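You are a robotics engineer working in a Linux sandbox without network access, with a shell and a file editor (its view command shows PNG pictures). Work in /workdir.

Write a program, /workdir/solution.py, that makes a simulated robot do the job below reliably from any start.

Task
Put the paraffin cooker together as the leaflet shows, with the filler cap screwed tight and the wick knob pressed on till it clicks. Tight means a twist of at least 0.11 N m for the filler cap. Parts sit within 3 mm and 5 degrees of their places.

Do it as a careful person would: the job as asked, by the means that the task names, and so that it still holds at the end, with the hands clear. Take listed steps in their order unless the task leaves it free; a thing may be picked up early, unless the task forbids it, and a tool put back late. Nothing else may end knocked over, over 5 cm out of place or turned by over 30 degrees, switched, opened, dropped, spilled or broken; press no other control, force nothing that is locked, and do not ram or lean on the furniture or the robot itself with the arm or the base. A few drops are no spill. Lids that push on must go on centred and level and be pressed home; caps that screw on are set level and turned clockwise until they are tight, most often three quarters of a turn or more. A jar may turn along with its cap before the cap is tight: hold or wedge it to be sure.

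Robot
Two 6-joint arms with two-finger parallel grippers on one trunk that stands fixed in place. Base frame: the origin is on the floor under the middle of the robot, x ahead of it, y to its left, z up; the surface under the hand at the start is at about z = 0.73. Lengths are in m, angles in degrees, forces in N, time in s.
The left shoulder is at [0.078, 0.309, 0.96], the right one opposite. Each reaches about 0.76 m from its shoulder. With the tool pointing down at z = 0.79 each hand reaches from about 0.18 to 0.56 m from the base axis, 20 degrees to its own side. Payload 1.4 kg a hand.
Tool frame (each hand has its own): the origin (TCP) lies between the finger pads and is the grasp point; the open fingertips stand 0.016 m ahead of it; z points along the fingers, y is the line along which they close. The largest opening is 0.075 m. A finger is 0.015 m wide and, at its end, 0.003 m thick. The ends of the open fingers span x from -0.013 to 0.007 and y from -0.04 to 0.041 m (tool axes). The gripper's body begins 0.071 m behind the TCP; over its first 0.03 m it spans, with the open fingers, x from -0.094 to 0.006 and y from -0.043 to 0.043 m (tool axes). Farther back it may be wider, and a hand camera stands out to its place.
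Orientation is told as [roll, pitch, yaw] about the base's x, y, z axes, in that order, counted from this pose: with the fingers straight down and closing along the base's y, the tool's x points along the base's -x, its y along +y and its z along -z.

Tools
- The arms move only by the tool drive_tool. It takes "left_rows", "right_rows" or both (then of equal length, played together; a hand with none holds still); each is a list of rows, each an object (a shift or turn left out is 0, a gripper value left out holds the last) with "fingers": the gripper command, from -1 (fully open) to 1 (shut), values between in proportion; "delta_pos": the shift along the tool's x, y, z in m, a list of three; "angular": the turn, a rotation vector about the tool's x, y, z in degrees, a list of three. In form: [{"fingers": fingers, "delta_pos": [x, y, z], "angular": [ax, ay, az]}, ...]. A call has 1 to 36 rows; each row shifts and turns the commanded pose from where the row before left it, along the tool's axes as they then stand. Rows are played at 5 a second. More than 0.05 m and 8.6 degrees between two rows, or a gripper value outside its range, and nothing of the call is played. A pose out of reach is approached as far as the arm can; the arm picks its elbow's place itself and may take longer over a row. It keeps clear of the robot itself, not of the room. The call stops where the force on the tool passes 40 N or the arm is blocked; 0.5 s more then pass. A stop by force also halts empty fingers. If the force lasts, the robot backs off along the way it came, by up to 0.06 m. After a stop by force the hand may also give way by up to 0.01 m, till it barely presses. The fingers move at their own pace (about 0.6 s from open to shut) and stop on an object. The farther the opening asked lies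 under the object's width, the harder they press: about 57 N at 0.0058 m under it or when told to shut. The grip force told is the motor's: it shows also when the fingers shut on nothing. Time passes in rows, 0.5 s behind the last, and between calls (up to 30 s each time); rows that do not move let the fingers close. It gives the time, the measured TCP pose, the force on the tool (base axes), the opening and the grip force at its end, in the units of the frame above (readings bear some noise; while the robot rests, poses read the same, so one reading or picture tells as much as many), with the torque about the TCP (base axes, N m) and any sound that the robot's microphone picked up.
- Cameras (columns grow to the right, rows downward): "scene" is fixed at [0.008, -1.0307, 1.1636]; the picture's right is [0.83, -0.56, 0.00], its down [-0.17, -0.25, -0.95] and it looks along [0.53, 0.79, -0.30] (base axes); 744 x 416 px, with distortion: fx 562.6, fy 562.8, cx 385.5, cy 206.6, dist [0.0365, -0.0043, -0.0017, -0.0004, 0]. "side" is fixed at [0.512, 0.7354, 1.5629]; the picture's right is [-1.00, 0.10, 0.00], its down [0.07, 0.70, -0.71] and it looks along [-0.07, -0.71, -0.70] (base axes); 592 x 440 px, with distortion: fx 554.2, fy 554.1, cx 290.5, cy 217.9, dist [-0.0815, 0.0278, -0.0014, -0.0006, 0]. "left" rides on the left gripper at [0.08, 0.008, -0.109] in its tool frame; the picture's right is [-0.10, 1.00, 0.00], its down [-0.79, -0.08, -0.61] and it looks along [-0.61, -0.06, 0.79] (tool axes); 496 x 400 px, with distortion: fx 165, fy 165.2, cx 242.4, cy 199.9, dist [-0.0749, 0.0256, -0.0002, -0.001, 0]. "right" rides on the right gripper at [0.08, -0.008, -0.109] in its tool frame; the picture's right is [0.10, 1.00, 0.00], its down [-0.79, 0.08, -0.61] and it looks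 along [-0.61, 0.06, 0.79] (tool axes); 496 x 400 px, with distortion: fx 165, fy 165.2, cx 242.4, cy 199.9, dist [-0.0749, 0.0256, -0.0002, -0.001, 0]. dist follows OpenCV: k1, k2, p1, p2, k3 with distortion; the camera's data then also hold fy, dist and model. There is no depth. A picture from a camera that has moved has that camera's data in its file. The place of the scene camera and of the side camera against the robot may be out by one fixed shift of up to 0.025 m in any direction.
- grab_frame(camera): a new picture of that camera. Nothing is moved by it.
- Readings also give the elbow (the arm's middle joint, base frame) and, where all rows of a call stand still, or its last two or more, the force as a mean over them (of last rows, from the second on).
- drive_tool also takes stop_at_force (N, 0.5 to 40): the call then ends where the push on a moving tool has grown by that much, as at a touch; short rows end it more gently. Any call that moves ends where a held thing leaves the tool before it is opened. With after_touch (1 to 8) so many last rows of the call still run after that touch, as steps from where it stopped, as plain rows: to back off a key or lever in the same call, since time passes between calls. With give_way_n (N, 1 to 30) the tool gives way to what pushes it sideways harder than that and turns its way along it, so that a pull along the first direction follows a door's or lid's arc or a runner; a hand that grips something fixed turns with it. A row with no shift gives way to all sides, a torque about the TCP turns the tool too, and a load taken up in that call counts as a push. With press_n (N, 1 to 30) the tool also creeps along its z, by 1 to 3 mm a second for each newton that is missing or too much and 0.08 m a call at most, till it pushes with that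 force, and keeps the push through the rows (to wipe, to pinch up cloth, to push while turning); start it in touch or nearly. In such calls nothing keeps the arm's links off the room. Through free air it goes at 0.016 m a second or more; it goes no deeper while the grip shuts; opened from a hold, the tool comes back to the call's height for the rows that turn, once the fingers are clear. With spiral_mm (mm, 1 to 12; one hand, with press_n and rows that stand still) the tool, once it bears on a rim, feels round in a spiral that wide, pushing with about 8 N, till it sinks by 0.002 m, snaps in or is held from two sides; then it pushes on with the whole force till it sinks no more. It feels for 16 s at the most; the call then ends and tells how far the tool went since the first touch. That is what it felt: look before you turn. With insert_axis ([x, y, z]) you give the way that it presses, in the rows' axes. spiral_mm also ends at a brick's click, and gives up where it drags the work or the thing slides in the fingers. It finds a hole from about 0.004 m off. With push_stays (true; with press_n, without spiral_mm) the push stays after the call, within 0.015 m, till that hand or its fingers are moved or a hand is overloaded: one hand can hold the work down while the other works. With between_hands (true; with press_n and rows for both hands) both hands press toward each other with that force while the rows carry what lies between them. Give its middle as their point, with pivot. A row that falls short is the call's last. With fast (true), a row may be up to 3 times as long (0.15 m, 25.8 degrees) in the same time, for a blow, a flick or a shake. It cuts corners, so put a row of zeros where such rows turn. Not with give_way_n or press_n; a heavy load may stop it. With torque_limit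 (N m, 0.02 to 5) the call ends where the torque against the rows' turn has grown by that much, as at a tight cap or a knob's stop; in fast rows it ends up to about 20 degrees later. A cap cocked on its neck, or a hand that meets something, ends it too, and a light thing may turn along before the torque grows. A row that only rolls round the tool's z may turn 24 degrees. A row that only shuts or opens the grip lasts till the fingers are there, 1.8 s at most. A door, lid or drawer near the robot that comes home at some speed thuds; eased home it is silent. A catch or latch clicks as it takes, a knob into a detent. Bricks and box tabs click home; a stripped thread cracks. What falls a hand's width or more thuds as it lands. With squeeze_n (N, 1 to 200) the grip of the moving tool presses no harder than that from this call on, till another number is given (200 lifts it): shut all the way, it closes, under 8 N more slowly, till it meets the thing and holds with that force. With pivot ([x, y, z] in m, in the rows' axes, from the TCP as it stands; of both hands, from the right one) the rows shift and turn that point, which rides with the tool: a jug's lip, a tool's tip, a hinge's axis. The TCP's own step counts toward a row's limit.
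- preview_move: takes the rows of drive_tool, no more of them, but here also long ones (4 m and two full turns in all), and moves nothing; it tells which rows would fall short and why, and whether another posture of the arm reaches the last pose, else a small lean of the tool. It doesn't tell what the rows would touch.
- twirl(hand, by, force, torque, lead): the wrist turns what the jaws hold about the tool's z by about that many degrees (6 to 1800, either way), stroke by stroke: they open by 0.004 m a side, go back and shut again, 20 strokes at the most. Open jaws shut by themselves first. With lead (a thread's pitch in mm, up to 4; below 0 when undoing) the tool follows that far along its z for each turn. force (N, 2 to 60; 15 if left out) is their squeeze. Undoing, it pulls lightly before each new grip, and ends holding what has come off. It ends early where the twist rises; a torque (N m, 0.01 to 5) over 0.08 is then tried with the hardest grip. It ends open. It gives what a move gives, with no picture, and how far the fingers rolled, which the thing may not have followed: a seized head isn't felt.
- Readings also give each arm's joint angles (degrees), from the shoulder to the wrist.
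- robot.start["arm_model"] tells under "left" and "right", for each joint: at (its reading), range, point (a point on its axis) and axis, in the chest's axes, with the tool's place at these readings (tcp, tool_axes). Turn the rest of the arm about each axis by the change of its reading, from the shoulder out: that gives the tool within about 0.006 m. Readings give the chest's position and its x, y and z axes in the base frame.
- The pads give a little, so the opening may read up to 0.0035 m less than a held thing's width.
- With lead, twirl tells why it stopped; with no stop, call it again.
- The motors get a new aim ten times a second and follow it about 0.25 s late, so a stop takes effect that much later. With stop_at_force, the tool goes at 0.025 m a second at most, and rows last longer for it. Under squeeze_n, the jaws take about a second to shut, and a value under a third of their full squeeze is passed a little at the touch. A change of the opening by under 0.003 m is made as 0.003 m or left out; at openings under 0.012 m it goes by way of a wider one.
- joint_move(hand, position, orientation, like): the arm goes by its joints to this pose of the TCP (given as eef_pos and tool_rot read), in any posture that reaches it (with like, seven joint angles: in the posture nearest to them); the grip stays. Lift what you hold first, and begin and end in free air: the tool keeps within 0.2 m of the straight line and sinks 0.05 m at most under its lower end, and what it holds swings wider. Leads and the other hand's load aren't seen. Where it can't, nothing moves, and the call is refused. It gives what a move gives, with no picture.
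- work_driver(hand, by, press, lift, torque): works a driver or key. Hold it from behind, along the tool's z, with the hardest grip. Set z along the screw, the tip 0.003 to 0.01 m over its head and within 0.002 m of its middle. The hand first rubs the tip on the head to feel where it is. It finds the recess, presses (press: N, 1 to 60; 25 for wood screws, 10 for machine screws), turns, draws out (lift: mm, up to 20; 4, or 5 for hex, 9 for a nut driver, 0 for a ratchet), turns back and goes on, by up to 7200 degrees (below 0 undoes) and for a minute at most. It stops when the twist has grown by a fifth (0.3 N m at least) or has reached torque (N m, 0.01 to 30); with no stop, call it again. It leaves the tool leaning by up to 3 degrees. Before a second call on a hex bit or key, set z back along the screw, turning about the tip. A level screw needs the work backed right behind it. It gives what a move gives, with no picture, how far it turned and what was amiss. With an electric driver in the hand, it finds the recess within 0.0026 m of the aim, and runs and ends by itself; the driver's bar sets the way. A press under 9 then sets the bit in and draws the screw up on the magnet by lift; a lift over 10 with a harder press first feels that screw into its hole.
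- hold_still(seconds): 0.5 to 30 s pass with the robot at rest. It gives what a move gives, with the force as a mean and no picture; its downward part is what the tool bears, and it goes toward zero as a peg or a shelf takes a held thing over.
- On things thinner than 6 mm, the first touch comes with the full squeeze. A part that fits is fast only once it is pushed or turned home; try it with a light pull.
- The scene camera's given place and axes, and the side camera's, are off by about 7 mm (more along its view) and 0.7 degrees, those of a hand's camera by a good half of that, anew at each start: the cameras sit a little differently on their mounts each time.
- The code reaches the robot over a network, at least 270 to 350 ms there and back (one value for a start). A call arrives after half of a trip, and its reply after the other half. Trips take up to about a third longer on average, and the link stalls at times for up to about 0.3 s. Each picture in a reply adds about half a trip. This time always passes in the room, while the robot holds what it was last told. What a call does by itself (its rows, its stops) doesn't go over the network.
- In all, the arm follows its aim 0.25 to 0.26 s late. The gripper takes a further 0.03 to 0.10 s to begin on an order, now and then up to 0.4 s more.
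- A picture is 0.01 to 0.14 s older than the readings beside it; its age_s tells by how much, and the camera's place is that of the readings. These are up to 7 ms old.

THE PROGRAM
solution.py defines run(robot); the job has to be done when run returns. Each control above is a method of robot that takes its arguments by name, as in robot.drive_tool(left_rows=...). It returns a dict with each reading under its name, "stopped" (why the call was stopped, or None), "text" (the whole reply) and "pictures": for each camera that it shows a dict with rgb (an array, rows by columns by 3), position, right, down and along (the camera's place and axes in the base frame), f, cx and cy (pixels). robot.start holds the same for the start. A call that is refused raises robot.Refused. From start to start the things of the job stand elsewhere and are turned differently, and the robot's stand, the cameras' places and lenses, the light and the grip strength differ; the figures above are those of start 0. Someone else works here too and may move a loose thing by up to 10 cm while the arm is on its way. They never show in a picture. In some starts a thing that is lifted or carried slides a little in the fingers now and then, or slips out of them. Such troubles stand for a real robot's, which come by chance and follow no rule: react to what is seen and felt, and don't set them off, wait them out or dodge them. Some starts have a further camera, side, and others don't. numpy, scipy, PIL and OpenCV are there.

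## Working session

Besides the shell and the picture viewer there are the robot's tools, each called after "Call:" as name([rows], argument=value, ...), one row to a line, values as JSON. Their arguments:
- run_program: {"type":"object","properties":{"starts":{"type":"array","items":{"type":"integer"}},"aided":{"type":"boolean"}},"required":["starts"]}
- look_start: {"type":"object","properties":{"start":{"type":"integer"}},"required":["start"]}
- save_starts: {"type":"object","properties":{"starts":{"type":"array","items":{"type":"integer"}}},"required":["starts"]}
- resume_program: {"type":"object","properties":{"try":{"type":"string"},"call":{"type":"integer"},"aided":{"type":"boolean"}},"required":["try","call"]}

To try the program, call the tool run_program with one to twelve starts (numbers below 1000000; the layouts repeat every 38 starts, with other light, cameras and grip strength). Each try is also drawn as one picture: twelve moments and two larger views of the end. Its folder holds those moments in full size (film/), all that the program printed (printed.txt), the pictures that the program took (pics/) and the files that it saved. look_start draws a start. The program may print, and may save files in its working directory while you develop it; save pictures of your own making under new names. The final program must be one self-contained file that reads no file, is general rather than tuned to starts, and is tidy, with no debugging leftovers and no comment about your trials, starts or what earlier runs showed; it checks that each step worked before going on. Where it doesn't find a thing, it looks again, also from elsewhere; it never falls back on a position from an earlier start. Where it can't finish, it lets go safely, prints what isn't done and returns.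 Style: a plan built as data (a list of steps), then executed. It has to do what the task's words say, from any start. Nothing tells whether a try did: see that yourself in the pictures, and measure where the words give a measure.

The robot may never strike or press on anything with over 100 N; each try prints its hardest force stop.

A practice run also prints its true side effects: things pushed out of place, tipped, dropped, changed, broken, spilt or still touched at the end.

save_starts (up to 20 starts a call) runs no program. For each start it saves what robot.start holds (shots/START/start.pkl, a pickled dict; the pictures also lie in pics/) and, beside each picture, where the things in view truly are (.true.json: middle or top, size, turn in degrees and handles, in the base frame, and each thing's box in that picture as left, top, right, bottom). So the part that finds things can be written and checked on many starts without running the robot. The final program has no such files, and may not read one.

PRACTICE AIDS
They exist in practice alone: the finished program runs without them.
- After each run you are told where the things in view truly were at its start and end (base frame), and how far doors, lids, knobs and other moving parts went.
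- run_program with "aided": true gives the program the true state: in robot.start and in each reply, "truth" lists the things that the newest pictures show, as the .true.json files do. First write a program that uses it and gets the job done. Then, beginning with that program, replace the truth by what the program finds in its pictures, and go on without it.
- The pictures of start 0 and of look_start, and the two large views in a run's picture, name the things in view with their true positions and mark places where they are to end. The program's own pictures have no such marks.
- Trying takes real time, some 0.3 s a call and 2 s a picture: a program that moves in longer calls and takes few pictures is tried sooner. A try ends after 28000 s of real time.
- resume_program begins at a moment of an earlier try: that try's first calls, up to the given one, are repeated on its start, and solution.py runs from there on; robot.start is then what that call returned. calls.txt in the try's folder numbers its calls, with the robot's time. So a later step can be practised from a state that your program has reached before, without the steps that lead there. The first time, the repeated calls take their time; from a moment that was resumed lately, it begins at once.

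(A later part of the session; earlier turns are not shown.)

```bash
cd /workdir && cat src/parts.py src/devlog.py
```

```text
# --------------------------------------------------------------------------- the parts

class Grip:
    """A way to hold a part; lengths in mm.

    The fingers, `width` apart, reach down to `tip` over the part's foot. They pinch at `ahead` and
    `aside` of its axis, seen along the hand's heading, and stand off by `gap` while they are open.
    """

    def __init__(self, width, tip, gap=9, ahead=0, aside=0, square=False):
        self.width, self.tip = width * MM, tip * MM
        self.opening = min((width + 2 * gap) * MM, WIDEST)
        self.offset = np.array([ahead, aside, 0]) * MM
        self.square = square
        self.release = max(width + 8, 13) * MM

    def holds(self, opening):
        return max(self.width - 0.005, 0.001) < opening < self.width + 0.003

    def tool(self, foot, yaw, lean):
        """The tool's frame for this grip on an upright part."""
        R = attitude(yaw, lean)
        height = self.tip - ((FINGERTIP - PINCH) @ R[2]).min()
        return frame(foot + rot_z(yaw) @ self.offset + height * UP - R @ PINCH, R)


class Falls:
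    """How a part can lie: `tilts` of its axis in degrees, and `grips` whose `tip` is the pinch's place on the axis.

    Let go up to `spare` degrees short of a lesser tilt, it drops into that. A `reversible` part is the same end
    for end. The ends of others are told by `marks`, points (x, y, z, tint) on the surface, or by the radius `rim`
    of an edge that only the underside has.
    """

    def __init__(self, tilts=(), spare=0, grips=(), reversible=False, marks=(), rim=0):
        self.tilts, self.spare, self.grips = np.array([0, *tilts]) * DEG, spare * DEG, grips
        self.reversible, self.marks, self.rim = reversible, np.reshape(marks, (-1, 4)) * [MM, MM, MM, 1], rim * MM

    def lesser(self, tilt):
        return list(self.tilts[self.tilts < tilt - 30 * DEG])


class Kind:
    """What one sort of thing looks like, what room it takes and how it is held.

    `spots` are points (x, y, z, tint) of a telling colour. `bulk` lists upright rings (x, y, inner
    radius, outer radius, foot, top) and `slabs` boxes (least corner, greatest corner), all in mm.
    `keyed` things repeat only every quarter turn.
    """

    def __init__(self, radius, height, solids, spots=(), bulk=None, slabs=(), grips=(), falls=Falls(), keyed=False):
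        self.radius, self.height = radius * MM, height * MM
        self.solids, self.grips, self.falls, self.keyed = solids, grips, falls, keyed
        self.spots = np.reshape(spots, (-1, 4)) * [MM, MM, MM, 1]
        self.middle = UP * self.height / 2
        self.solid = not slabs
        self.size = np.hypot(self.radius, self.height / 2) * 1.05
        rings = [(0, 0, 0, radius, 0, height)] if bulk is None else bulk
        rows = [(x, y, (z0 + z1) / 2, (r1 - r0) / 2 if r0 else r1, 1e4, (z1 - z0) / 2, (r1 + r0) / 2 if r0 else 0)
                for x, y, r0, r1, z0, z1 in rings]
        rows += [(*np.add(low, high) / 2, *np.subtract(high, low) / 2, -1) for low, high in slabs]
        self.bulk = np.array(rows, float) * MM
        self.core = self.bulk[:, :3] + np.maximum(self.bulk[:, 6:], 0) * [1, 0, 0]
        hull = [(0, 0, 0, radius, 0, height)] if slabs else rings
        self.balls = MM * np.array([spot for x, y, _, r, z0, z1 in hull for z in np.linspace(z0, z1, 2 + int((z1 - z0) / 40))
                                    for spot in ring(r, z, 0, int(np.clip(r / 2.5, 8, 28)), (x, y))])

    def resting(self, tilt):
        """Its frame when it leans toward x by `tilt` on a level top, with its middle over the origin."""
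        if not tilt:
            return np.eye(4)
        r, z = self.solids[0].rz.T
        return frame((-self.middle[2] * np.sin(tilt), 0, (r * np.sin(tilt) - z * np.cos(tilt)).max()), rot_y(tilt))

    def attitudes(self, tilt):
        """Its frames at this tilt on the table, in all directions that look different."""
        turns = range(0, 180 if self.falls.reversible else 360, 15) if np.sin(tilt) > 0.2 else [0]
        return [on_table(0, 0, turn * DEG) @ self.resting(tilt) for turn in turns]

    def reversed(self, T):
        """The frame T with the ends changed over."""
        return T @ frame(self.height * UP, rot_x(np.pi))


def ring(radius, height, value, count=6, at=(0, 0)):
    return [(at[0] + radius * np.cos(a), at[1] + radius * np.sin(a), height, value)
            for a in np.arange(count) * 2 * np.pi / count]


def tube(inner, outer, height):
    return Lathe([(inner, 0), (outer, 0), (outer, height), (inner, height), (inner, 0)], '.Scc.')


def puck(radius, height):
    return Lathe([(0, 0.3), (radius, 0.3), (radius, height - 0.4), (0, height - 0.4)], '.Ss.')


def rod(at=(0, 0), foot=0):
    return Lathe(np.add([(0, 0), (4, 0), (6, 2), (6, 123), (4, 125), (0, 125)], (0, foot)), '.sS.s.', ANY, at)


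NECK, SPINDLE = (0, 76.9), (-76.9, 0)
SOCKETS = [(56.55 * x, 56.55 * y) for x in (1, -1) for y in (1, -1)]
IN_SOCKET = (80, 75, 49.5)
RACK_HOLES = [(x, 0) for x in (-67.5, -22.5, 22.5, 67.5)]
IN_RACK = (31, 28, 6)

GREEN_RING = Kind(99, 50, [], ring(80, 38, GREEN, 16))
TANK_BODY = Kind(99, 53, [Lathe([(0, 0), (88, 0), (95.8, 6), (99.2, 22), (97.3, 41.6), (92.7, 51.4), (50, 53),
                                 (50, 64.5)], '..ssss..', GREEN)], ring(88, 45, GREEN, 16),
                 bulk=[(0, 0, 60, 99, 0, 20)])
BARE_TANK = Kind(99, 86, [
    *TANK_BODY.solids,
    Lathe([(50, 64.5), (54.8, 64.5), (54.8, 74.8), (52, 74.8), (52, 68), (26.5, 68), (26.5, 73.5), (23.6, 73.5),
           (23.6, 52), (17.9, 52), (17.9, 72.2), (13.2, 72.2), (13.2, 82.7), (0, 82.7)], '..c....c..c.s.')])
TANK = Kind(99, 86, [
    *BARE_TANK.solids,
    Lathe([(12.4, 50), (12.4, 78.4), (9.4, 78.4), (9.4, 50)], '|cc.', ANY, NECK),
    Lathe([(6.6, 50), (6.6, 70.3), (2.2, 70.3), (2.2, 86), (0, 86)], '|c|s.', ANY, SPINDLE),
    *(Lathe([(9.6, 50), (9.6, 75), (6.3, 75), (6.3, 50)], '|cc.', ANY, at) for at in SOCKETS)],
    spots=ring(8, 66, BRASS, 6, NECK) + ring(3, 62, BRASS, 3, SPINDLE),
    bulk=[(0, 0, 0, 99, 0, 53), (0, 0, 0, 55, 0, 75), (0, 0, 0, 14, 0, 83), (*NECK, 0, 12.5, 0, 79),
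          (*SPINDLE, 0, 6.6, 0, 86), *((*at, 0, 9.6, 0, 75) for at in SOCKETS)], keyed=True)
STRAINER = Kind(12, 32, [Lathe([(0, 0.4), (8.4, 0.4), (8.4, 22), (11.7, 22), (11.7, 32), (7, 32), (7, 3), (0, 3)],
                               '.S.Scc..')], ring(9, 31, LIGHT),
                bulk=[(0, 0, 0, 8.5, 0, 22), (0, 0, 0, 12, 22, 32)], grips=[Grip(24, 22.5)],
                falls=Falls((81.5, 180), 10, [Grip(24, 27)]))
KNOB = Kind(15, 19, [puck(14.4, 19)], ring(9, 15, DARK), grips=[Grip(30, 4)],
            falls=Falls((90, 180), 24, [Grip(30, 9.5)], rim=2.8))
CAP = Kind(17, 23, [puck(16.7, 23)], ring(11, 19, RED), grips=[Grip(34, 5)],
           falls=Falls((90, 180), 24, [Grip(34, 11.5)], rim=12.8))
CARRIER = Kind(22.6, 38, [Lathe([(18.2, 0), (22.6, 0), (22.6, 23), (22.6, 38), (18.2, 38), (18.2, 0)], '.SCcc.')],
               ring(20.4, 37, LIGHT), grips=[Grip(45, 27)],
               falls=Falls((90, 180), 20, [Grip(45, 19)],
                           marks=ring(20.4, -0.5, BRASS, 12) + ring(23, 8, BRASS, 12)
                           + ring(23, 30, LIGHT, 12) + ring(20.4, 38.5, LIGHT, 12)))
INNER_TUBE = Kind(18, 85, [tube(14.6, 17.8, 85)], ring(12, 70, DARK), grips=[Grip(36, 50)],
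                  falls=Falls((90,), 8, [Grip(36, 44), Grip(36, 67)], reversible=True))
OUTER_TUBE = Kind(30, 84, [tube(26.8, 29.9, 84)], ring(24, 70, DARK), grips=[Grip(60, 52)],
                  falls=Falls((90,), 14, [Grip(60, 44), Grip(60, 67)], reversible=True))
JACKET = Kind(50, 94, [tube(47.2, 49.9, 94.2)], bulk=[(0, 0, 47, 50, 0, 94)],
              grips=[Grip(3, 72, gap=6, aside=y) for y in (-48.5, 48.5)],
              falls=Falls((90,), 20, [Grip(5.5, z, gap=9, ahead=x, aside=y) for z, x in ((86, 0), (78, 12), (93, 0))
                                      for y in (-48.5, 48.5)], reversible=True))
SPREADER = Kind(24, 27, [Lathe([(0, 0), (13, 0), (13, 10.4), (23.5, 10.4), (23.5, 12.4), (6.2, 12.4), (6.2, 26.5),
                                (0, 26.5)], '...ss|c.')], ring(16, 12, BRASS),
                bulk=[(0, 0, 0, 13, 0, 10), (0, 0, 0, 24, 10, 12.5), (0, 0, 0, 6, 0, 27)], grips=[Grip(12, 15)],
                falls=Falls((141, 180), 66, [Grip(47, 11.4)], rim=13))
LEG = Kind(6, 125, [rod()], grips=[Grip(12, 98)], falls=Falls((90,), 0, [Grip(12, 108)], reversible=True))
TOP = Kind(99, 28, [Lathe([(55.7, 11.6), (98.5, 11.6), (98.5, 28.5), (96, 28.5), (96, 15), (55.7, 15), (55.7, 11.6)],
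                          'sSs..s.', GREEN)], ring(77, 15, GREEN, 12),
           bulk=[(0, 0, 55, 99, 0, 15), (0, 0, 95, 99, 0, 28)],
           grips=[Grip(44, 4, aside=y) for y in (-77, 77)], keyed=True)
TOP_SOCKETS = Kind(90, 12, [Lathe([(0, 0), (9.6, 0), (9.6, 11.6)], '.S.', DARK, at) for at in SOCKETS])
TOP_ASIDE = Kind(99, 28, [*TOP_SOCKETS.solids, Lathe([(0, 11.6), (98.5, 11.6), (98.5, 28.5), (0, 28.5)], '.Ss.', DARK)])
POT_STAND = Kind(92.5, 30.5, [Lathe([(85, 0), (92.5, 0), (92.5, 8.5), (85, 8.5), (85, 0)], 'ssss.', DARK),
                              *(box((33, -3, 2), (87, 3, 30.5), k * np.pi / 2, DARK) for k in range(4))],
                 ring(88.5, 4, DARK, 12), bulk=[(0, 0, 85, 92.5, 0, 8.5)],
                 slabs=[((33, -3, 0), (87, 3, 30.5)), ((-87, -3, 0), (-33, 3, 30.5)),
                        ((-3, 33, 0), (3, 87, 30.5)), ((-3, -87, 0), (3, -33, 30.5))],
                 grips=[Grip(6, 8, ahead=x, square=True) for x in (-50, 45)], keyed=True)
RACK_BLOCK = box((-89, -17, 0), (89, 17, 28))
RACK = Kind(92, 28, [RACK_BLOCK, *(Lathe([(7.5, 28), (6.4, 28), (6.4, 20)], '.c.', ANY, at) for at in RACK_HOLES)],
            bulk=[], slabs=[((-90, -18, 0), (90, 18, 29))], keyed=True)
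FULL_RACK = Kind(92, 131, [RACK_BLOCK, *(rod(at, IN_RACK[2]) for at in RACK_HOLES)], keyed=True)
PACK = Kind(80, 36, [box((-75, -27.5, 0), (75, 27.5, 36))], [(x, y, 34, BRASS) for x in (-60, 0, 60) for y in (-21, 21)],
            bulk=[], slabs=[((-77, -29, 0), (77, 29, 38))], keyed=True)
LEAFLET = Kind(225, 262, [Block([(x + dx, y, z) for dx in (0, 2) for y in (-210, 210) for x, z in ((-74, 4), (74, 261))],
                                [(0, 1), (0, 2), (1, 3), (2, 3)], LIGHT)],
               [(x, y, z, LIGHT) for x, z in ((-69, 13), (-30, 80), (69, 252)) for y in (-200, 200)], bulk=[],
               slabs=[((-76 + 19 * k, -212, 0), (110, 212, 37 + 33 * k)) for k in range(8)], keyed=True)
ROBOT_STAND = Kind(1, 1, [], bulk=[(60, y, 0, 68, 0, 270) for y in (-300, 300)],
                   slabs=[((-120, -480, 0), (163, 480, 152))])


import pickle, time, sys, traceback
np.set_printoptions(precision=1, suppress=True, linewidth=200)
OUT = open('out.txt', 'w', buffering=1); SHOTS = []; CALLS = [0]; STATE = {'t': 0, 'truth': {}}; T0 = time.time()
def log(*a): print(f'[{CALLS[0]}]', *a, file=OUT)
def _wrap(cls, name, after=None, before=None):
    f = getattr(cls, name)
    def g(self, *a, **k):
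        if before: before(self, *a, **k)
        r = f(self, *a, **k)
        if after: after(self, r, *a, **k)
        return r
    setattr(cls, name, g)
class Counted:
    def __init__(s, r): s._r = r; s.start = r.start; s.Refused = r.Refused; s.last = r.start
    def __getattr__(s, n):
        f = getattr(s._r, n)
        def g(*a, **k):
            if n != 'preview_move': flush()
            if CALLS[0] > STATE.get('most', 1500): raise SystemError('too many calls')
            CALLS[0] += 1; r = f(*a, **k); s.last = r
            if 'time' in r: STATE['t'] = r['time']
            if r.get('truth') and n == 'grab_frame': STATE['truth'] = r['truth']
            odd = [l for l in r['text'].split('\n') if not (l.startswith(('left_', 'right_', 'chest', 'time')) or 'joints allow' in l)]
            odd = [l for l in odd if not l.startswith('stops so far')]
            if odd and n != 'grab_frame': log('   SAYS', ' | '.join(odd)[:300])
            return r
        return g
def short(t): return t.name.split()[0][:5] if 'tube' in t.name else t.name.replace('leg ', 'leg').split()[-1][:5]
def _shot(self, shot, hand):
    SHOTS.append(dict(n=CALLS[0], hand=hand.name, shot=shot, fits=[], truth=STATE['truth']))
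def flush(final=False):
    job = STATE.get('job')
    if job and SHOTS and 'shot' in SHOTS[-1]:
        e = SHOTS[-1]; sh = e.pop('shot'); p = sh.picture
        e.update(png=cv2.imencode('.png', p.rgb.astype('u1'))[1], focal=p.focal, centre=p.centre, dist=p.dist, told=p.told, cam=sh.camera, reading=sh.reading, opening=sh.arm.opening, eye=sh.arm.eye,
                 things={t.name: t.world for t in job.tracker.known()}, errors=sh.arm.errors.copy())
        if e['fits'] and len(e['fits']) < 20: log('   look', e['n'], e['hand'], ' '.join(e['fits']))
def _meas(self, fit, shot, thing, slack=None):
    if SHOTS and 'shot' in SHOTS[-1] and fit.count >= 10:
        SHOTS[-1]['fits'].append(f"{short(thing)}{'~' if slack is not None else ''}:{fit.count}/{fit.quality:.2f}/{fit.surprise:.1f}")
_wrap(Scene, 'shoot', after=_shot)
_wrap(Scene, '__init__', after=lambda s, r, *a: STATE.update(job=s))
_wrap(Tracker, 'measure', after=_meas)
def rel(job, part, at=None):
    T = inverse(job.tank.world) @ part.world
    return f"{(T[:3,3]-(0 if at is None else at))/MM} tilt {T[:2,2]/DEG} yaw {heading(T)/DEG:.0f}"
def true_of(t):
    c = [x for x in STATE['truth'] if x['name'] == {'tank': 'cooker tank'}.get(t.name, 'cooker leg' if t.kind is LEG else t.name)]
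    return min(c, key=lambda x: np.linalg.norm(t.place[:2] - x['centre'][:2])) if c and t.pose is not None else None
def errs(job, *things):
    o = []
    for t in things or job.tracker.known():
        x = true_of(t)
        if x: o.append(f"{short(t)}{np.round(np.r_[t.place[:2] - x['centre'][:2], t.place[2] - x['foot_top_z'][0]] / MM).astype(int).tolist()}".replace(' ', '') + (f"/{wrap(heading(t.world) / DEG - x['yaw'] - 90, 90):.0f}" if t.kind.keyed else '') + (f"T{x['tilt']}" if x['tilt'] else ''))
    return ' '.join(o)
def feel(h): return f"lag {h.lag / MM} F {h.force} Mz {h.moment[2]:.2f} open {h.opening / MM:.1f}"
def held(h): return (rel(STATE['job'], h.held) if h.held and STATE['job'].tank.pose is not None else f'z {h.tool[2, 3] / MM - 730:.1f}') + ' ' + feel(h)
def stamp(): return f"t {STATE['t']:.0f} real {time.time() - T0:.0f}"
def arms(job): return ' | '.join(f"{h.errors[:6] / DEG} {h.errors[6:9] / MM} {h.errors[9:12] / DEG} {h.errors[16:19] / MM}" for h in job.hands)
_wrap(Scene, 'take_stock', after=lambda s, r: log('STOCK', stamp(), errs(s), 'missing', [t.name for t in s.tracker.things if t.lost], '\n   ', arms(s)))
_wrap(Scene, 'look_for', before=lambda s, t: log('LOOK FOR', t.name), after=lambda s, r, t: log('found', t.place, errs(s, t)))
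_wrap(Job, 'carry_out', before=lambda s, step: log('==', step.action, step.name, stamp()))
_wrap(Handling, 'take', before=lambda s, p, w: log(' take', p.name, w.hand.name, f'lean {w.lean / DEG:.0f} yaw {w.yaw / DEG:.0f} cost {w.cost:.1f}'),
      after=lambda s, r, p, w: log(' taken', p.pose[:3, 3] / MM, feel(w.hand), errs(s, p)))
_wrap(Handling, 'set_down', before=lambda s, h, seat: log(' set_down', seat.base and seat.base.name, seat.at / MM))
_wrap(Handling, 'let_go', before=lambda s, h, seat: log(' let_go', held(h)))
_wrap(Handling, 'tipping_plan', after=lambda s, r, p, *a: log(' tip', p.name, p.place / MM, f'tilt {tilt_of(p.world) / DEG:.0f} to', r and (f'{tilt_of(r[0].landing) / DEG:.0f} at {r[1].at / MM}'), errs(s, p), stamp()))
_wrap(Handling, 'rake_plan', after=lambda s, r, p, seat: r and log(' rake', p.name, p.place / MM, 'to', r[0] / MM, r[1].name, f'lean {np.arccos(-r[4][2, 2]) / DEG:.0f}'))
_wrap(Handling, 'rake', after=lambda s, r, p, *a: log(' raked', p.place / MM, errs(s, p)))
_wrap(Handling, 'shove', before=lambda s, p, shift, h, T: log(' shove', p.name, shift / MM, h.name, f'lean {np.arccos(-T[2, 2]) / DEG:.0f} yaw {heading(T) / DEG:.0f}'))
_wrap(Hand, 'slide', after=lambda h, r, *a, **k: STATE.get('dragging') and log('   slide', r, h.tool[:3, 3] / MM, feel(h)))
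def pose_of(p): return f"{np.round(apply(p.world, p.kind.middle) / MM - [0, 0, 730])} t{tilt_of(p.world) / DEG:.0f} h{heading(p.world) / DEG:.0f}"
def true_pose(p):
    x = true_of(p)
    return x and f"true {np.round(np.array(x['centre']) / MM - [0, 0, 730])} t{x['tilt']}"
_wrap(Scene, 'weigh', after=lambda s, r, p, *a: STATE.setdefault('w', []).append(f'{r[0]:.2f}/{tilt_of(p.world) / DEG:.0f}'))
_wrap(Scene, 'inspect', after=lambda s, r, p, *a: log(' inspect', p.name, r, *STATE.pop('w', []), pose_of(p), true_pose(p)))
_wrap(Hand, 'lower', after=lambda h, r, T: r or log('   lower', r, held(h)))
_wrap(Hand, 'touch_down', after=lambda h, r, *a: r or log('   touch', held(h)))
_wrap(Handling, 'caught_on_rim', after=lambda s, r, h, seat: log('   rim', held(h)))
def _put(s, r, part, step):
    flush(); x = true_of(part); k = true_of(s.tank)
    if x and k: log(' TRUE', part.name, np.round(rot_z(-(k['yaw'] + 90) * DEG)[:2, :2] @ np.subtract(x['centre'][:2], k['centre'][:2]) / MM), round(x['foot_top_z'][0] / MM - 730), 'tilt', x['tilt'], 'yaw', x['yaw'] - k['yaw'], errs(s, s.tank))
_wrap(Job, 'heights_seen', after=lambda s, r, *a: log('   seen', np.round(r, 2).tolist()))
_wrap(Job, 'offset_seen', after=lambda s, r, h, p: log('   offset', (p.place - s.top.place) / MM))
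_wrap(Job, 'put_in', after=_put)
_wrap(Job, 'click', after=_put)
_wrap(Job, 'screw', after=_put)
_wrap(Hand, 'play', after=lambda h, r, *a, **k: STATE.get('twisting') and log('   twist', r, f'yaw {heading(h.tool) / DEG:.0f}', feel(h)))
_tw = Job.twist_cap
def _twist(*a):
    STATE['twisting'] = True; r = _tw(*a); STATE['twisting'] = False; return r
Job.twist_cap = staticmethod(_twist)
_print = print
def print(*a, **k):
    if 'file' not in k: log('PRINT', *a)
    _print(*a, **k)
def dump():
    flush(); pickle.dump(SHOTS, open('shots.pkl', 'wb'))
_run = run
def run(robot):
    try:
        _run(Counted(robot))
    except Exception:
        log(traceback.format_exc()); _print(traceback.format_exc()[-600:])
    log('END', stamp()); dump()
```

```bash
cd /workdir && cat src/motion.py src/hand.py
```

```text
# --------------------------------------------------------------------------- moving

class Trouble(Exception):
    """A step did not go as it should."""


class NoWay(Trouble):
    """A hand cannot get to a place, and has not moved."""


class Room:
    """What is in a hand's way: shapes with their frames, and balls that fill the other arm."""

    def __init__(self, placed, other=None):
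        back = np.array([inverse(T) for T, kind in placed for _ in kind.bulk])
        bulk = np.concatenate([kind.bulk for _, kind in placed])
        self.turn, self.shift = back[:, :3, :3], (back[:, :3, 3] - bulk[:, :3])[..., None]
        self.half, self.ring = bulk[:, 3:6, None], bulk[:, 6:]
        self.other = other

    def clearance(self, balls, table=True):
        P = self.turn @ balls[:, :3].T + self.shift
        P[:, 0] = np.where(self.ring >= 0, np.hypot(P[:, 0], P[:, 1]) - self.ring, P[:, 0])
        d = np.abs(P) - self.half
        gaps = np.sqrt((np.maximum(d, 0) ** 2).sum(1)) + np.minimum(d.max(1), 0)
        gaps = gaps.min(0)
        if table:
            gaps = np.minimum(gaps, balls[:, 2] - TABLE + 0.006 * (balls[:, 3] < 0.005))
        if self.other is not None:
            gaps = np.minimum(gaps, (cdist(balls[:, :3], self.other[:, :3]) - self.other[:, 3]).min(1) - 0.03)
        return (gaps - balls[:, 3]).min()


OWN_STAND = Room([(frame(TABLE * UP), ROBOT_STAND)])


def between(A, B, t):
    return frame(A[:3, 3] + t * (B[:3, 3] - A[:3, 3]), A[:3, :3] @ rot_of(t * vector_of(A[:3, :3].T @ B[:3, :3])))


def span(A, B):
    """The shift and the turn from one frame to another."""
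    step = twist(inverse(A) @ B)
    return np.linalg.norm(step[:3]), np.linalg.norm(step[3:])


def rising(T, by):
    return T, shifted(T, by * UP)


def eased(count):
    t = np.arange(1, count + 1) / count
    return t * t * (3 - 2 * t)


class Hand(Arm):
    """An arm that can be moved. `command` is the pose that its motors are believed to aim at."""

    def __init__(self, robot, name):
        super().__init__(name)
        self.robot, self.heard = robot, ''
        self.held = self.way = None
        self.note(robot.start)
        self.command, self.trust = self.reading, 1
        self.first_shot = Shot(self, robot.start['pictures'][name])

    def note(self, reply):
        roll, pitch, yaw = np.array(reply[self.name + '_tool_rot']) * DEG
        self.reading = frame(reply[self.name + '_eef_pos'], rot_z(yaw) @ rot_y(pitch) @ rot_x(roll) @ DOWN)
        self.opening = reply[self.name + '_opening']
        self.force = np.array(reply.get(self.name + '_mean force', reply[self.name + '_ft_force']))
        self.moment = np.array(reply[self.name + '_moment'])

    def shoot(self):
        return Shot(self, self.robot.grab_frame(camera=self.name)['pictures'][self.name])

    @property
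    def lag(self):
        """How far the tool is held back from its command; about 2 N push it back by 1 mm."""
        return self.reading[:3, 3] - self.command[:3, 3]

    def bare(self, opening):
        return hand_balls(opening, self.side)

    def laden(self, opening, kind, pose):
        return np.r_[self.bare(opening), np.c_[apply(pose, kind.balls[:, :3]), kind.balls[:, 3]]]

    @property
    def load(self):
        """Balls that fill the hand and what it holds, in the tool frame."""
        return self.bare(self.opening) if self.held is None else self.laden(self.opening, self.held.kind, self.held.pose)

    @property
    def foot(self):
        """The frame under the held part that is to go onto a seat."""
        return self.held.world @ inverse(self.way.landing)

    def sees(self, T, point):
        """Whether a point is in the picture with the tool at T."""
        X, picture = apply(inverse(T @ self.eye), point), self.first_shot.picture
        return X[2] > 0 and picture.inside(picture.project(X), 12)

    @property
    def joints(self):
        return self.solve(self.command)[0]

    @property
    def rest_joints(self):
        """A posture out of the other arm's way."""
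        return self.solve(frame(self.base + (0.2, 0.17 * self.side, 0.04), attitude(0.5 * self.side, 20 * DEG)))[0]

    def play(self, poses, opening=None, **options):
        """Commands the poses one by one; tells whether it got through them all."""
        for first in range(0, len(poses), 36):
            chain = [self.command, *poses[first:first + 36]]
            steps = [twist(inverse(a) @ b) for a, b in zip(chain, chain[1:])]
            rows = [{'delta_pos': s[:3].tolist(), 'angular': (s[3:] / DEG).tolist()} for s in steps]
            if opening is not None:
                rows[0]['fingers'] = float(np.clip(1 - 2 * opening / WIDEST, -1, 1))
            reply = self.robot.drive_tool(**{self.name + '_rows': rows}, **options)
            self.note(reply)
            self.heard += reply['text']
            self.command = chain[-1]
            cut_short = bool(reply['stopped']) or 'out of reach' in reply['text']
            if cut_short:
                self.command, self.trust = self.reading, 0
            if self.held is not None and opening is None and not self.way.grip.holds(self.opening):
                part, self.held = self.held, None
                part.lose(fell=True)
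                raise Trouble(f'the {part.name} slipped out of the fingers')
            if cut_short:
                return False
        return True

    def rest(self):
        """In free air the tool stands at its command, so the belief about that is corrected."""
        if np.linalg.norm(self.lag) > 0.003:
            self.trust = 0
        self.command = between(self.command, self.reading, 1 / (self.trust + 1))
        self.trust = min(self.trust + 1, 5)

    def jaws(self, opening, **options):
        self.play([self.command] * 4, opening, **options)

    def slide(self, goal, step=0.012, **options):
        """Takes the command along a straight line."""
        shift, turn = span(self.command, goal)
        count = int(1.5 * max(shift / step, turn / (5 * DEG))) + 1
        return self.play([between(self.command, goal, t) for t in eased(count)], **options)

    def glide(self, T, step=0.012, **options):
        """Takes the tool along a straight line through free air, till it is truly at T."""
        goal = self.reading_for(T)
        done = self.slide(goal, step, **options)
        if done:
            self.rest()
            if span(self.reading, goal)[0] > 0.0025:
                done = self.slide(goal, step, **options)
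        return done

    def lower(self, T):
        """Glides down to T with care; a stop that only the joints' friction caused is gone past."""
        for _ in range(3):
            before = self.reading[2, 3]
            if self.glide(T, stop_at_force=12):
                return self.lag[2] < 0.0025
            if self.reading[2, 3] > before - 0.001:
                break
        return False

    def touch_down(self, T, give=0.0035):
        """Goes toward T in short steps till something holds the tool back by `give`; tells whether it got there.

        The wrist is too soft for a stop by force, which would bend it far aside.
        """
        start, goal = self.command, self.reading_for(T)
        count = int(span(start, goal)[0] / 0.0035) + 1
        return all(self.slide(between(start, goal, t), 0.003) and self.lag[2] < give
                   for t in np.arange(1, count + 1) / count)

    def press(self, forces, done):
        """Bears straight down on what the shut fingers touch, with one force after the other till `done()`.

        The wrist is far softer than the arm, so each joint is aimed off by just what that force bends it.
        """
        start, q = self.reading, self.solve(self.reading)[0]
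        tips = np.array([apply(self.chain(q + self.errors[:6] + step)[0], (0, 0, 0.016))
                         for step in np.r_[np.zeros((1, 6)), 1e-5 * np.eye(6)]])
        bend = -(tips[1:, 2] - tips[0, 2]) / 1e-5 / STIFFNESS
        for force in forces:
            went = self.slide(shifted(self.chain(q + force * bend)[0], -force / 7000 * UP), 0.004)
            if done() or not went or np.linalg.norm((self.reading - start)[:2, 3]) > 0.007:
                break
        self.slide(start, 0.008)

    def sweep(self, postures):
        """Goes through these joint readings, halting at each."""
        poses, q = [], self.joints
        for goal in postures:
            count = 2
            while True:
                leg = [self.chain(q + t * (goal - q))[0] for t in np.r_[0, eased(count)]]
                worst = max(max(shift / 0.04, turn / (8 * DEG)) for shift, turn in map(span, leg, leg[1:]))
                if worst < 1:
                    break
                count = int(count * worst) + 1
            poses, q = poses + leg[1:] + leg[-1:], goal
        done = self.play(poses[:-1])
        if done:
            self.rest()
        return done

    def raised(self, T, height):
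        """A posture with the tool lifted to this height; it leans or draws back if it has to."""
        p, R = T[:3, 3], T[:3, :3]
        outward = unit((p - self.base) * [1, 1, 0])
        for back, lean in ((0, 0), (0, 10), (0.03, 0), (0.03, 10), (0.03, 20), (0.07, 20), (0.12, 30)):
            q, room = self.posture(frame(np.r_[p[:2], max(height, p[2])] - back * outward,
                                         rot_of(np.cross(outward, UP) * lean * DEG) @ R))
            if room > 1 * DEG:
                return q
        return None

    def gap(self, room, q, load):
        """The clearance in a posture. The robot also keeps off its stand by where it reads itself to be."""
        gap, read = room.clearance(self.balls(q, load)), self.chain(q)[0]
        if read[0, 3] < 0.35:
            gap = min(gap, OWN_STAND.clearance(np.c_[apply(read, load[:, :3]), load[:, 3]], table=False) - 0.003)
        return gap

    def leeway(self, room, route, load):
        """By how much a route keeps clearer of the room than it has to."""
        ends = [self.balls(q, load) for q in (route[0], route[-1])]
        allowed = [min(self.gap(room, q, load) - 0.003, 0.02) for q in (route[0], route[-1])]
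        least = np.inf
        for a, b in zip(route, route[1:]):
            count = int(np.abs(self.balls(a, load) - self.balls(b, load)).max() / 0.012) + 2
            for t in np.arange(1, count + 1) / count:
                q = a + t * (b - a)
                balls = self.balls(q, load)
                need = min(0.025, *(gap + 0.2 * np.abs(balls - end).max() for gap, end in zip(allowed, ends)))
                least = min(least, self.gap(room, q, load) - need)
                if least < -0.012:
                    return least
        return least

    def route(self, room, start, goal, load):
        """The postures of a low way between two postures that keeps clear of the room."""
        A, B = (self.footing(self.errors) @ self.chain(q + self.errors[:6])[0] for q in (start, goal))
        home = self.posture(frame(self.base + (0.3, 0, 0.09), attitude(0, 40 * DEG)))[0]
        routes = [[]]
        for height in np.arange(min(A[2, 3], B[2, 3]) + 0.03, 1.13, 0.03):
            up, down = self.raised(A, height), self.raised(B, height)
            if up is not None and down is not None:
                routes.append([up] * bool(height > A[2, 3]) + [down] * bool(height > B[2, 3]))
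        routes += [[*way[:1], home, *way[-1:]] for way in routes[::-2]]
        best, most = None, -0.012
        for way in routes:
            leeway = self.leeway(room, [start, *way, goal], load)
            if leeway > most:
                best, most = [*way, goal], leeway
            if leeway >= 0:
                break
        if best is None:
            raise NoWay(f'the {self.name} hand finds no clear way')
        return best

    def travel(self, room, goal):
        """Goes round what is in the room to these joint readings."""
        if not self.sweep(self.route(room, self.joints, goal, self.load)):
            if span(self.reading, self.chain(goal)[0])[0] > 0.008:
                raise Trouble(f'the {self.name} hand was stopped on its way')

    def joints_for(self, T):
        q, reach = self.solve(self.reading_for(T))
        if reach < -2 * DEG:
            raise NoWay(f'the {self.name} hand does not reach that far')
        return q

    def strain(self, room, poses, load, margin=2.0):
        """How awkward these poses are; infinite if they lack `margin` in degrees to a limit or mm to the room."""
        postures = []
        for T in poses:
            postures.append(self.posture(T))
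            if postures[-1][1] < margin * DEG:
                return np.inf
        reach = min(r for _, r in postures) / DEG
        gap = min(self.gap(room, q, load) for q, _ in postures) / MM
        if gap < margin:
            return np.inf
        q = postures[0][0]
        return 8 / max(reach, 0.5) + 10 / np.clip(gap, 0.5, 25) + 0.3 * q[4] ** 2 + 0.15 * q[5] ** 2


# --------------------------------------------------------------------------- the hand's shape

WIDEST = 0.075
# Cuts through a finger, in mm in the tool frame: z, least x, thickness.
FINGER = np.array([(16, -11, 3), (0, -24, 6), (-20, -37, 11), (-40, -57, 19), (-59, -92, 25), (-71, -92, 25)])
FINGER_FRONT = 7
FINGERTIP = np.array([(FINGER_FRONT, 0, 16), (FINGER[0, 1], 0, 16)]) * MM
PINCH = np.array([-1.0, 0.0, 6.0]) * MM


def hand_blocks(opening):
    """Convex pieces of the gripper in the tool frame, for telling what it hides."""
    blocks = [box((-94, -45, -101), (8, 45, -60), shows=False),
              box((-80, -31, -230), (-13, 31, -101), shows=False)]
    for side in (-1, 1):
        for pair in zip(FINGER, FINGER[1:]):
            blocks.append(Block([(x, side * (opening / MM / 2 + y), z) for z, back, thick in pair
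                                 for x in (back, FINGER_FRONT) for y in (0, thick)]))
    return blocks


def hand_balls(opening, camera_side):
    """Balls (x, y, z, radius) that fill the fingers, the gripper's body, the wrist and the camera."""
    balls = []
    for z in (14.5, 11, 7, 2, -4, -11, -19, -28, -38, -50, -62):
        back, thick = (np.interp(-z, -FINGER[:, 0], FINGER[:, k]) for k in (1, 2))
        r = thick / 2
        for x in np.linspace(back + r, FINGER_FRONT - r, int(np.clip((FINGER_FRONT - back) / thick, 2, 4))):
            balls += [(x, side * (opening / MM / 2 + r), z, r) for side in (-1, 1)]
    balls += [(x, y, z, 15) for x in (-81, -56, -31, -6) for y in (-32, 0, 32) for z in (-74, -89)]
    balls += [(-46, 0, z, 37) for z in (-120, -150, -180, -210)]
    balls += [(x, 0, -122, 10) for x in (10, 30, 50)] + [(87, 8 * camera_side, -118, 17)]
    return np.array(balls, float) * MM


def finger_edges():
    """Points on the outline of the open fingers, as the hand's camera sees it."""
    heights = np.array([16.4, 8, 0, -10, -20, -30, -40])
    inner = np.c_[[-10.5, -18.3, -24.1, -30.2, -36.4, -42.6], np.full(6, 39.1), heights[:6]]
    outer = np.c_[[5.7, 5.7, 6.1, 5.9, 6.7, 6.4, 6.9], [40.8, 42.3, 43.5, 45.2, 48.3, 53.1, 56.5], heights]
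    rows = []
    for side in (-1, 1):
        for line, outward in ((inner * [1, side, 1], -side), (outer * [1, side, 1], side)):
            for a, b in zip(line, line[1:]):
                rows += [np.r_[(a + t * (b - a)) * MM, unit(b - a), 0, outward, 0, DARK] for t in (0.25, 0.75)]
        rows.append(np.r_[np.array([5.7, 40 * side, 16.4]) * MM, 0, 1, 0, 0, 0, 1, DARK])
    return np.array(rows)
```

```bash
cd /workdir && cat src/scene.py
```

```text
# --------------------------------------------------------------------------- the scene

# Places of the tool from which the table is seen: x, y, heading and lean (degrees).
VIEWS = {'left': [(0.27, 0.40, 15, 12), (0.42, 0.32, 40, 22), (0.35, 0.30, -55, 30), (0.50, 0.20, -30, 28),
                  (0.28, 0.18, -5, 28), (0.36, 0.05, -55, 20), (0.33, 0.00, 25, 18)],
         'right': [(0.25, -0.50, 0, 20), (0.36, -0.48, 30, 33), (0.45, -0.35, -15, 30), (0.33, -0.30, -10, 10),
                   (0.42, -0.28, 45, 15), (0.45, -0.02, 25, 25), (0.30, -0.08, -15, 18)]}
VIEW_HEIGHTS = (0.96, 1.0)
OTHER_VIEWS = [(0.06, 0.05, -20), (-0.03, -0.06, 20)]
WORKTOP = (0.13, 0.85, -0.72, 0.56)
FOUND, FAINT, SHOWN = 0.27, 0.17, 0.38
ON_TABLE, NUDGED, SLID = spread_of(4, 0.1, 0.05, 2), spread_of(4, 0.1, 0.1, 3), spread_of(3, 4, 4, 2)
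FALLEN = spread_of(3, 0.5, 1, 6)


class Moved(Trouble):
    """A thing has to be looked for."""


def around(place, reach):
    return place[0] - reach, place[0] + reach, place[1] - reach, place[1] + reach


class Scene:
    """What is known about the things on the table, and how more is found out."""

    def __init__(self, robot, parts):
        self.hands = [Hand(robot, 'left'), Hand(robot, 'right')]
        self.parts = parts
        self.legs = [part for part in parts if part.kind is LEG]
        self.top = next(part for part in parts if part.kind is TOP)
        self.tank, self.rack = Thing('tank', TANK), Thing('leg rack', RACK)
        self.others = [Thing('candle pack', PACK), Thing('leaflet', LEAFLET), Thing('second leaflet', LEAFLET)]
        self.tracker = Tracker(self.hands, [self.tank, self.rack, *parts, *self.others])
        self.trusted, self.doubted, self.table = set(), [], None
        for hand in self.hands:
            self.tracker.seat_camera(hand.first_shot)

    def other(self, hand):
        return self.hands[hand is self.hands[0]]

    def placed(self, *but):
        return [(t.world, t.kind) for t in self.tracker.known() if t not in but and not isinstance(t.parent, Hand)]

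    def room(self, hand, *but, parked=False, extra=()):
        """What is in this hand's way, with the other hand where it is or else parked."""
        other = self.other(hand)
        stand = hand.footing(hand.errors) @ frame(TABLE * UP)
        return Room([*self.placed(*but), *extra, (stand, ROBOT_STAND)],
                    other.balls(other.rest_joints if parked else other.joints, other.load))

    def go(self, hand, T):
        hand.travel(self.room(hand), hand.joints_for(T))

    def park(self, hand):
        if span(hand.command, hand.chain(hand.rest_joints)[0])[0] > 0.02:
            hand.travel(self.room(hand), hand.rest_joints)

    # ----- following known things

    def shoot(self, hand):
        shot = hand.shoot()
        self.tracker.arrive(hand, shot.reading)
        return shot

    def follow(self, shot, thing, least=0.35, slack=None):
        """Takes in where a picture shows a thing, which may have shifted by about `slack`."""
        fit = self.tracker.measure(shot, thing)
        if slack is not None:
            loose = self.tracker.measure(shot, thing, slack)
            if loose.count >= 15 and loose.quality > max(fit.quality + (0.08 if fit.surprise < 5 else -0.05), 0.45):
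                moved = self.rack if thing.parent is self.rack else thing
                self.tracker.loosen(moved, slack, moved.kind.middle)
                fit = loose
        fit.good = fit.count >= 15 and fit.quality > least and fit.surprise < 5
        if fit.good:
            self.tracker.accept(fit)
        return fit

    def look(self, hand, *wanted):
        """Takes a picture; the wanted things have to be about where they are thought to be."""
        shot, gone = self.shoot(hand), []
        for thing in wanted:
            held = isinstance(thing.parent, Hand)
            fit = self.follow(shot, thing, 0.25 if thing.fell or thing in self.trusted else 0.35, SLID if held else NUDGED)
            if not fit.good and fit.count >= 15 and not held:
                gone.append(thing)
        for thing in (self.tank, *self.parts):
            if thing not in wanted and not thing.lost and thing.parent is None:
                if np.linalg.norm(thing.place - shot.camera[:3, 3]) < 0.36:
                    fit = self.follow(shot, thing, 0.45)
                    if fit.count >= 25 and fit.quality < 0.2 and thing not in self.trusted:
                        gone.append(thing)
        for thing in gone:
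            (self.rack if thing.parent is self.rack else thing).lose()
        if gone:
            raise Moved(f'the {gone[0].name} is not where it was')
        return shot

    def settle(self, shots, *things):
        """Fits things to many pictures, the clearest fits first; gives how many were good."""
        left = [(shot, thing) for shot in shots for thing in things]
        left = [(s, t) for s, t in left if np.linalg.norm(t.place - s.camera[:3, 3]) < 0.42 + 1.5 * t.kind.radius]
        left.sort(key=lambda pair: np.linalg.norm(pair[1].place - pair[0].camera[:3, 3]))
        count = len(left)
        for least in (0.62, 0.55, 0.48, 0.4):
            for shot, thing in list(left):
                self.tracker.arrive(shot.arm, shot.reading)
                if self.follow(shot, thing, least).good:
                    left.remove((shot, thing))
        return count - len(left)

    # ----- finding things

    def views(self, offset=(0, 0, 0)):
        """The views that a free hand can take, shifted by x, y and a turn in degrees."""
        found = []
        for hand in self.hands:
            room = self.room(hand, parked=True)
            for x, y, yaw, lean in VIEWS[hand.name] if hand.held is None else ():
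                for z in VIEW_HEIGHTS:
                    T = frame((x + offset[0], y + offset[1], z), attitude((yaw + offset[2]) * DEG, lean * DEG))
                    q, reach = hand.posture(T)
                    if reach > 0 and hand.gap(room, q, hand.load) > 0.012:
                        found.append((hand, T))
                        break
        return found

    def survey(self, views):
        shots = []
        for hand, T in views:
            self.park(self.other(hand))
            if hand.opening < WIDEST - 0.005:
                hand.jaws(WIDEST)
            with contextlib.suppress(NoWay):
                self.go(hand, T)
                shots.append(self.shoot(hand))
        return shots

    def find_tank(self, shots):
        """Finds the two big green things, and from them how the arms and their cameras are off."""
        places = [T for _, T in likely_places([Clues(shot, []) for shot in shots], GREEN_RING, WORKTOP, 0.01)]
        first = places[0]
        second = next((T for T in places if span(first, T)[0] > 0.17), None)
        if second is None:
            return False
        self.tank.kind, before = BARE_TANK, self.tracker.state()

        def agreement(pair):
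            qualities = []
            for thing, T in zip((self.tank, self.top), pair):
                self.tracker.put(thing, None, T, spread_of(12, 0.1, 0.05, 0.1))
            for thing in (self.tank, self.top):
                fits = [self.tracker.measure(shot, thing) for shot in shots]
                qualities += sorted([fit.quality for fit in fits if fit.count > 60] + [0] * 4)[-4:]
            return np.mean(qualities)

        agreement(max([(first, second), (second, first)], key=agreement))
        good = self.settle(shots, self.tank, self.top)
        self.tank.kind = TANK
        self.find_heading(self.tank, TANK, shots, 360)
        if good > 8 and self.settle(shots, self.tank) > 3:
            return True
        self.tracker.restore(before)
        return False

    def find_heading(self, thing, kind, shots, period):
        """Turns a thing about its axis to where the pictures show its details and the parts on it."""
        clues, turns = [Clues(shot, []) for shot in shots], np.arange(-period / 2, period / 2, 2) * DEG
        shapes = [(kind, np.eye(4)), *((part.kind, part.pose) for part in self.parts
                                       if part.parent is thing and part.kind in (KNOB, CAP))]
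        values = [sum(scores(clues, shape, (turned(thing.world, turn) @ pose)[None])[0] for shape, pose in shapes)
                  for turn in turns]
        self.tracker.turn(thing, turns[np.argmax(values)])
        self.tracker.loosen(thing, spread_of(0, 0, 0, 2))
        return max(values)

    def clues(self, thing, shots):
        known = [t for t in self.tracker.known() if thing not in (t, t.parent) and not isinstance(t.parent, Hand)]
        return [Clues(shot, known) for shot in shots], Room([(t.world, t.kind) for t in known])

    def places_for(self, thing, shots, area, attitudes, least=FOUND):
        """Where the pictures seem to show a thing on the table, clear of the known things; the likeliest first."""
        kind = {RACK: FULL_RACK, TANK: TANK_BODY}.get(thing.kind, thing.kind)
        clues, room = self.clues(thing, shots)
        return [T for value, T in likely_places(clues, kind, area, np.clip(kind.radius / 8, 0.003, 0.005), attitudes)
                if value > least and room.clearance(np.c_[apply(T, kind.core), np.zeros(len(kind.core))]) > 0]

    def find(self, thing, shots, area=WORKTOP, turns=(0,)):
        """Searches pictures for a thing that stands on the table."""
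        least = FAINT if thing is self.tank else FOUND
        places = self.places_for(thing, shots, area, [on_table(0, 0, turn * DEG) for turn in turns], least)
        if not places:
            return False
        self.tracker.put(thing, None, places[0], ON_TABLE)
        if thing.kind in (TANK, POT_STAND):
            self.find_heading(thing, thing.kind, shots, 360 if thing is self.tank else 90)
        if thing is self.rack and self.legs[0].pose is None:
            thing.kind = FULL_RACK
            self.settle(shots, thing)
            thing.kind = RACK
            for leg, at in zip(self.legs, RACK_HOLES):
                self.tracker.put(leg, thing, frame(np.r_[at, IN_RACK[2]] * MM), spread_of(0.4, 0.2, 0.5, 0.1))
        elif thing not in self.others and not self.settle(shots, thing) and thing is self.tank:
            thing.lose()
        return not thing.lost

    def find_loose(self, part, shots, area):
        """Searches pictures for a part that may have fallen over, and checks the likeliest places from near by."""
        attitudes = [T for tilt in part.tilts for T in part.kind.attitudes(tilt)]
        places = [T for T in self.places_for(part, shots, area, attitudes, FAINT) if not self.is_doubted(part, T)]
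        for T in places[:3]:
            self.tracker.put(part, None, T, ON_TABLE)
            if self.inspect(part, shots) and not self.is_doubted(part, part.world):
                return True
            part.lose()
        return False

    def doubt(self, part):
        """What was taken for a fallen part may be something else, so the part is first looked for elsewhere."""
        if part.fell:
            self.doubted.append(apply(part.world, part.kind.middle))
            part.lose()

    def is_doubted(self, part, T):
        return any(np.linalg.norm(apply(T, part.kind.middle) - place) < 0.04 for place in self.doubted)

    def close_views(self, part):
        """Up to three views of a part from near by and from different sides."""
        kind, options, views = part.kind, [], []
        middle, axis = apply(part.world, kind.middle), part.world[:3, 2]
        for hand in (hand for hand in self.hands if hand.held is None):
            room, load = self.room(hand, parked=True), hand.bare(WIDEST)
            for yaw, lean in itertools.product(np.arange(-120, 121, 30) * DEG, np.array([0, 20, 40, 60]) * DEG):
                for far in kind.size + np.array([0.05, 0.09, 0.14]):
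                    T = frame(middle, attitude(yaw, lean)) @ frame(-far * UP)
                    strain = hand.strain(room, [T], load, 6)
                    if np.isfinite(strain):
                        camera = T @ hand.eye
                        side = unit(camera[:3, 3] - middle)
                        covered = self.tracker.covered(camera, apply(inverse(camera) @ part.world, kind.balls[:, :3]), part)
                        cost = 0.3 * strain + 15 * far + 4 * covered.mean() - 2 * abs(side @ axis) * bool(kind.falls.rim)
                        options.append((cost, side, hand, T))
                        break
        while options and len(views) < 3:
            _, side, hand, T = min(options, key=lambda option: option[0])
            views.append((hand, T))
            options = [(cost + 3 * max(side @ other - 0.5, 0) + (by is not hand), other, by, T)
                       for cost, other, by, T in options if side @ other < 0.97]
        return sorted(views, key=lambda view: view[0].side)

    def inspect(self, part, shots=()):
        """Tells from near by how a part stands or lies, about where it is thought to be; or else it is lost."""
        kind, expected = part.kind, part.world
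        shots = self.survey(self.close_views(part)) or shots
        part.lose()
        clues, before, guesses = self.clues(part, shots)[0], self.tracker.state(), []
        for tilt in part.tilts:
            for _, T in likely_places(clues, kind, around(apply(expected, kind.middle), 0.039), 0.002, kind.attitudes(tilt))[:1]:
                guesses.append(T)
                if np.sin(tilt) > 0.9 and not kind.falls.reversible:
                    guesses.append(on_table(*apply(T, kind.middle)[:2], heading(T) + np.pi) @ kind.resting(tilt))
        verdicts = [(*self.weigh(part, T, clues, before), T[:3, 2] @ expected[:3, 2]) for T in guesses]
        value, state, _ = max(verdicts, key=lambda verdict: verdict[0] + 0.01 * verdict[2])
        self.tracker.restore(state if value > SHOWN else before)
        return value > SHOWN

    def weigh(self, part, T, clues, before):
        """How well pictures show a part near the frame T, and the tracker's state with it there."""
        kind, shots = part.kind, [c.shot for c in clues]
        self.tracker.restore(before)
        self.tracker.put(part, None, T, np.zeros(6))
        self.tracker.loosen(part, FALLEN, kind.middle)
        self.settle(shots, part)
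        fits = [self.tracker.measure(shot, part) for shot in shots]
        edges = sum(fit.quality * fit.count for fit in fits) / (sum(fit.count for fit in fits) + 25)
        marks = np.concatenate([c.marks_seen(kind, part.world) for c in clues])
        contrast, facing = np.transpose([c.rim_seen(kind, part.world) for c in clues])
        rim = np.clip(facing @ (contrast - 0.2) / (facing.sum() + 0.2), -0.1, 0.15)
        return edges + 0.4 * (marks - 0.5).sum() / (len(marks) + 5) + rim - 0.04 * (T[2, 2] < -0.9), self.tracker.state()

    def look_for(self, thing):
        """Looks for a thing near where it was last, then all over the table from other places."""
        def search(views, area):
            if thing.kind.falls.grips:
                return self.find_loose(thing, self.survey(views), area)
            return self.find(thing, self.survey(views), area, range(-80, 91, 10) if thing is self.rack else (0,))

        if thing.pose is not None:
            last = np.r_[thing.place[:2], TABLE]

            def clearness(view):
                X = apply(inverse(view[1] @ view[0].eye), last + np.array(ring(0.08, 0, 0, 8))[:, :3])
                return (~view[0].first_shot.blocked(X) / (X * X).sum(1)).sum()

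            views = sorted(self.views(), key=clearness)[-3:]
            if search(sorted(views, key=lambda view: view[0].side), around(last, 0.16)):
                if np.linalg.norm((thing.place - last)[:2]) < 0.005:
                    self.trusted.add(thing)
                return
        if not any(search(self.views(offset), WORKTOP) for offset in OTHER_VIEWS):
            self.doubted.clear()
            raise Trouble(f'the {thing.name} is not to be found')

    def take_stock(self):
        """Finds everything on the table."""
        shots = []
        for offset in [(0, 0, 0), *OTHER_VIEWS]:
            shots += self.survey(self.views(offset))
            if self.find_tank(shots):
                break
        else:
            raise Trouble('the tank is not to be found')
        pack, *leaflets = self.others
        for leaflet in leaflets:
            self.find(leaflet, shots, (0.5, 1.0, -0.4, 1.0))
        loose = [part for part in self.parts if part.kind not in (TOP, LEG)]
        for thing in [self.rack, pack, *sorted(loose, key=lambda part: -part.kind.radius)]:
            self.find(thing, shots)
        self.find_lost()
        self.table = ConvexHull([thing.place[:2] for thing in (self.tank, *self.parts)]).equations

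    def find_lost(self):
        for thing in (self.tank, self.rack, *self.parts):
            if thing.lost:
                self.look_for(thing)
```

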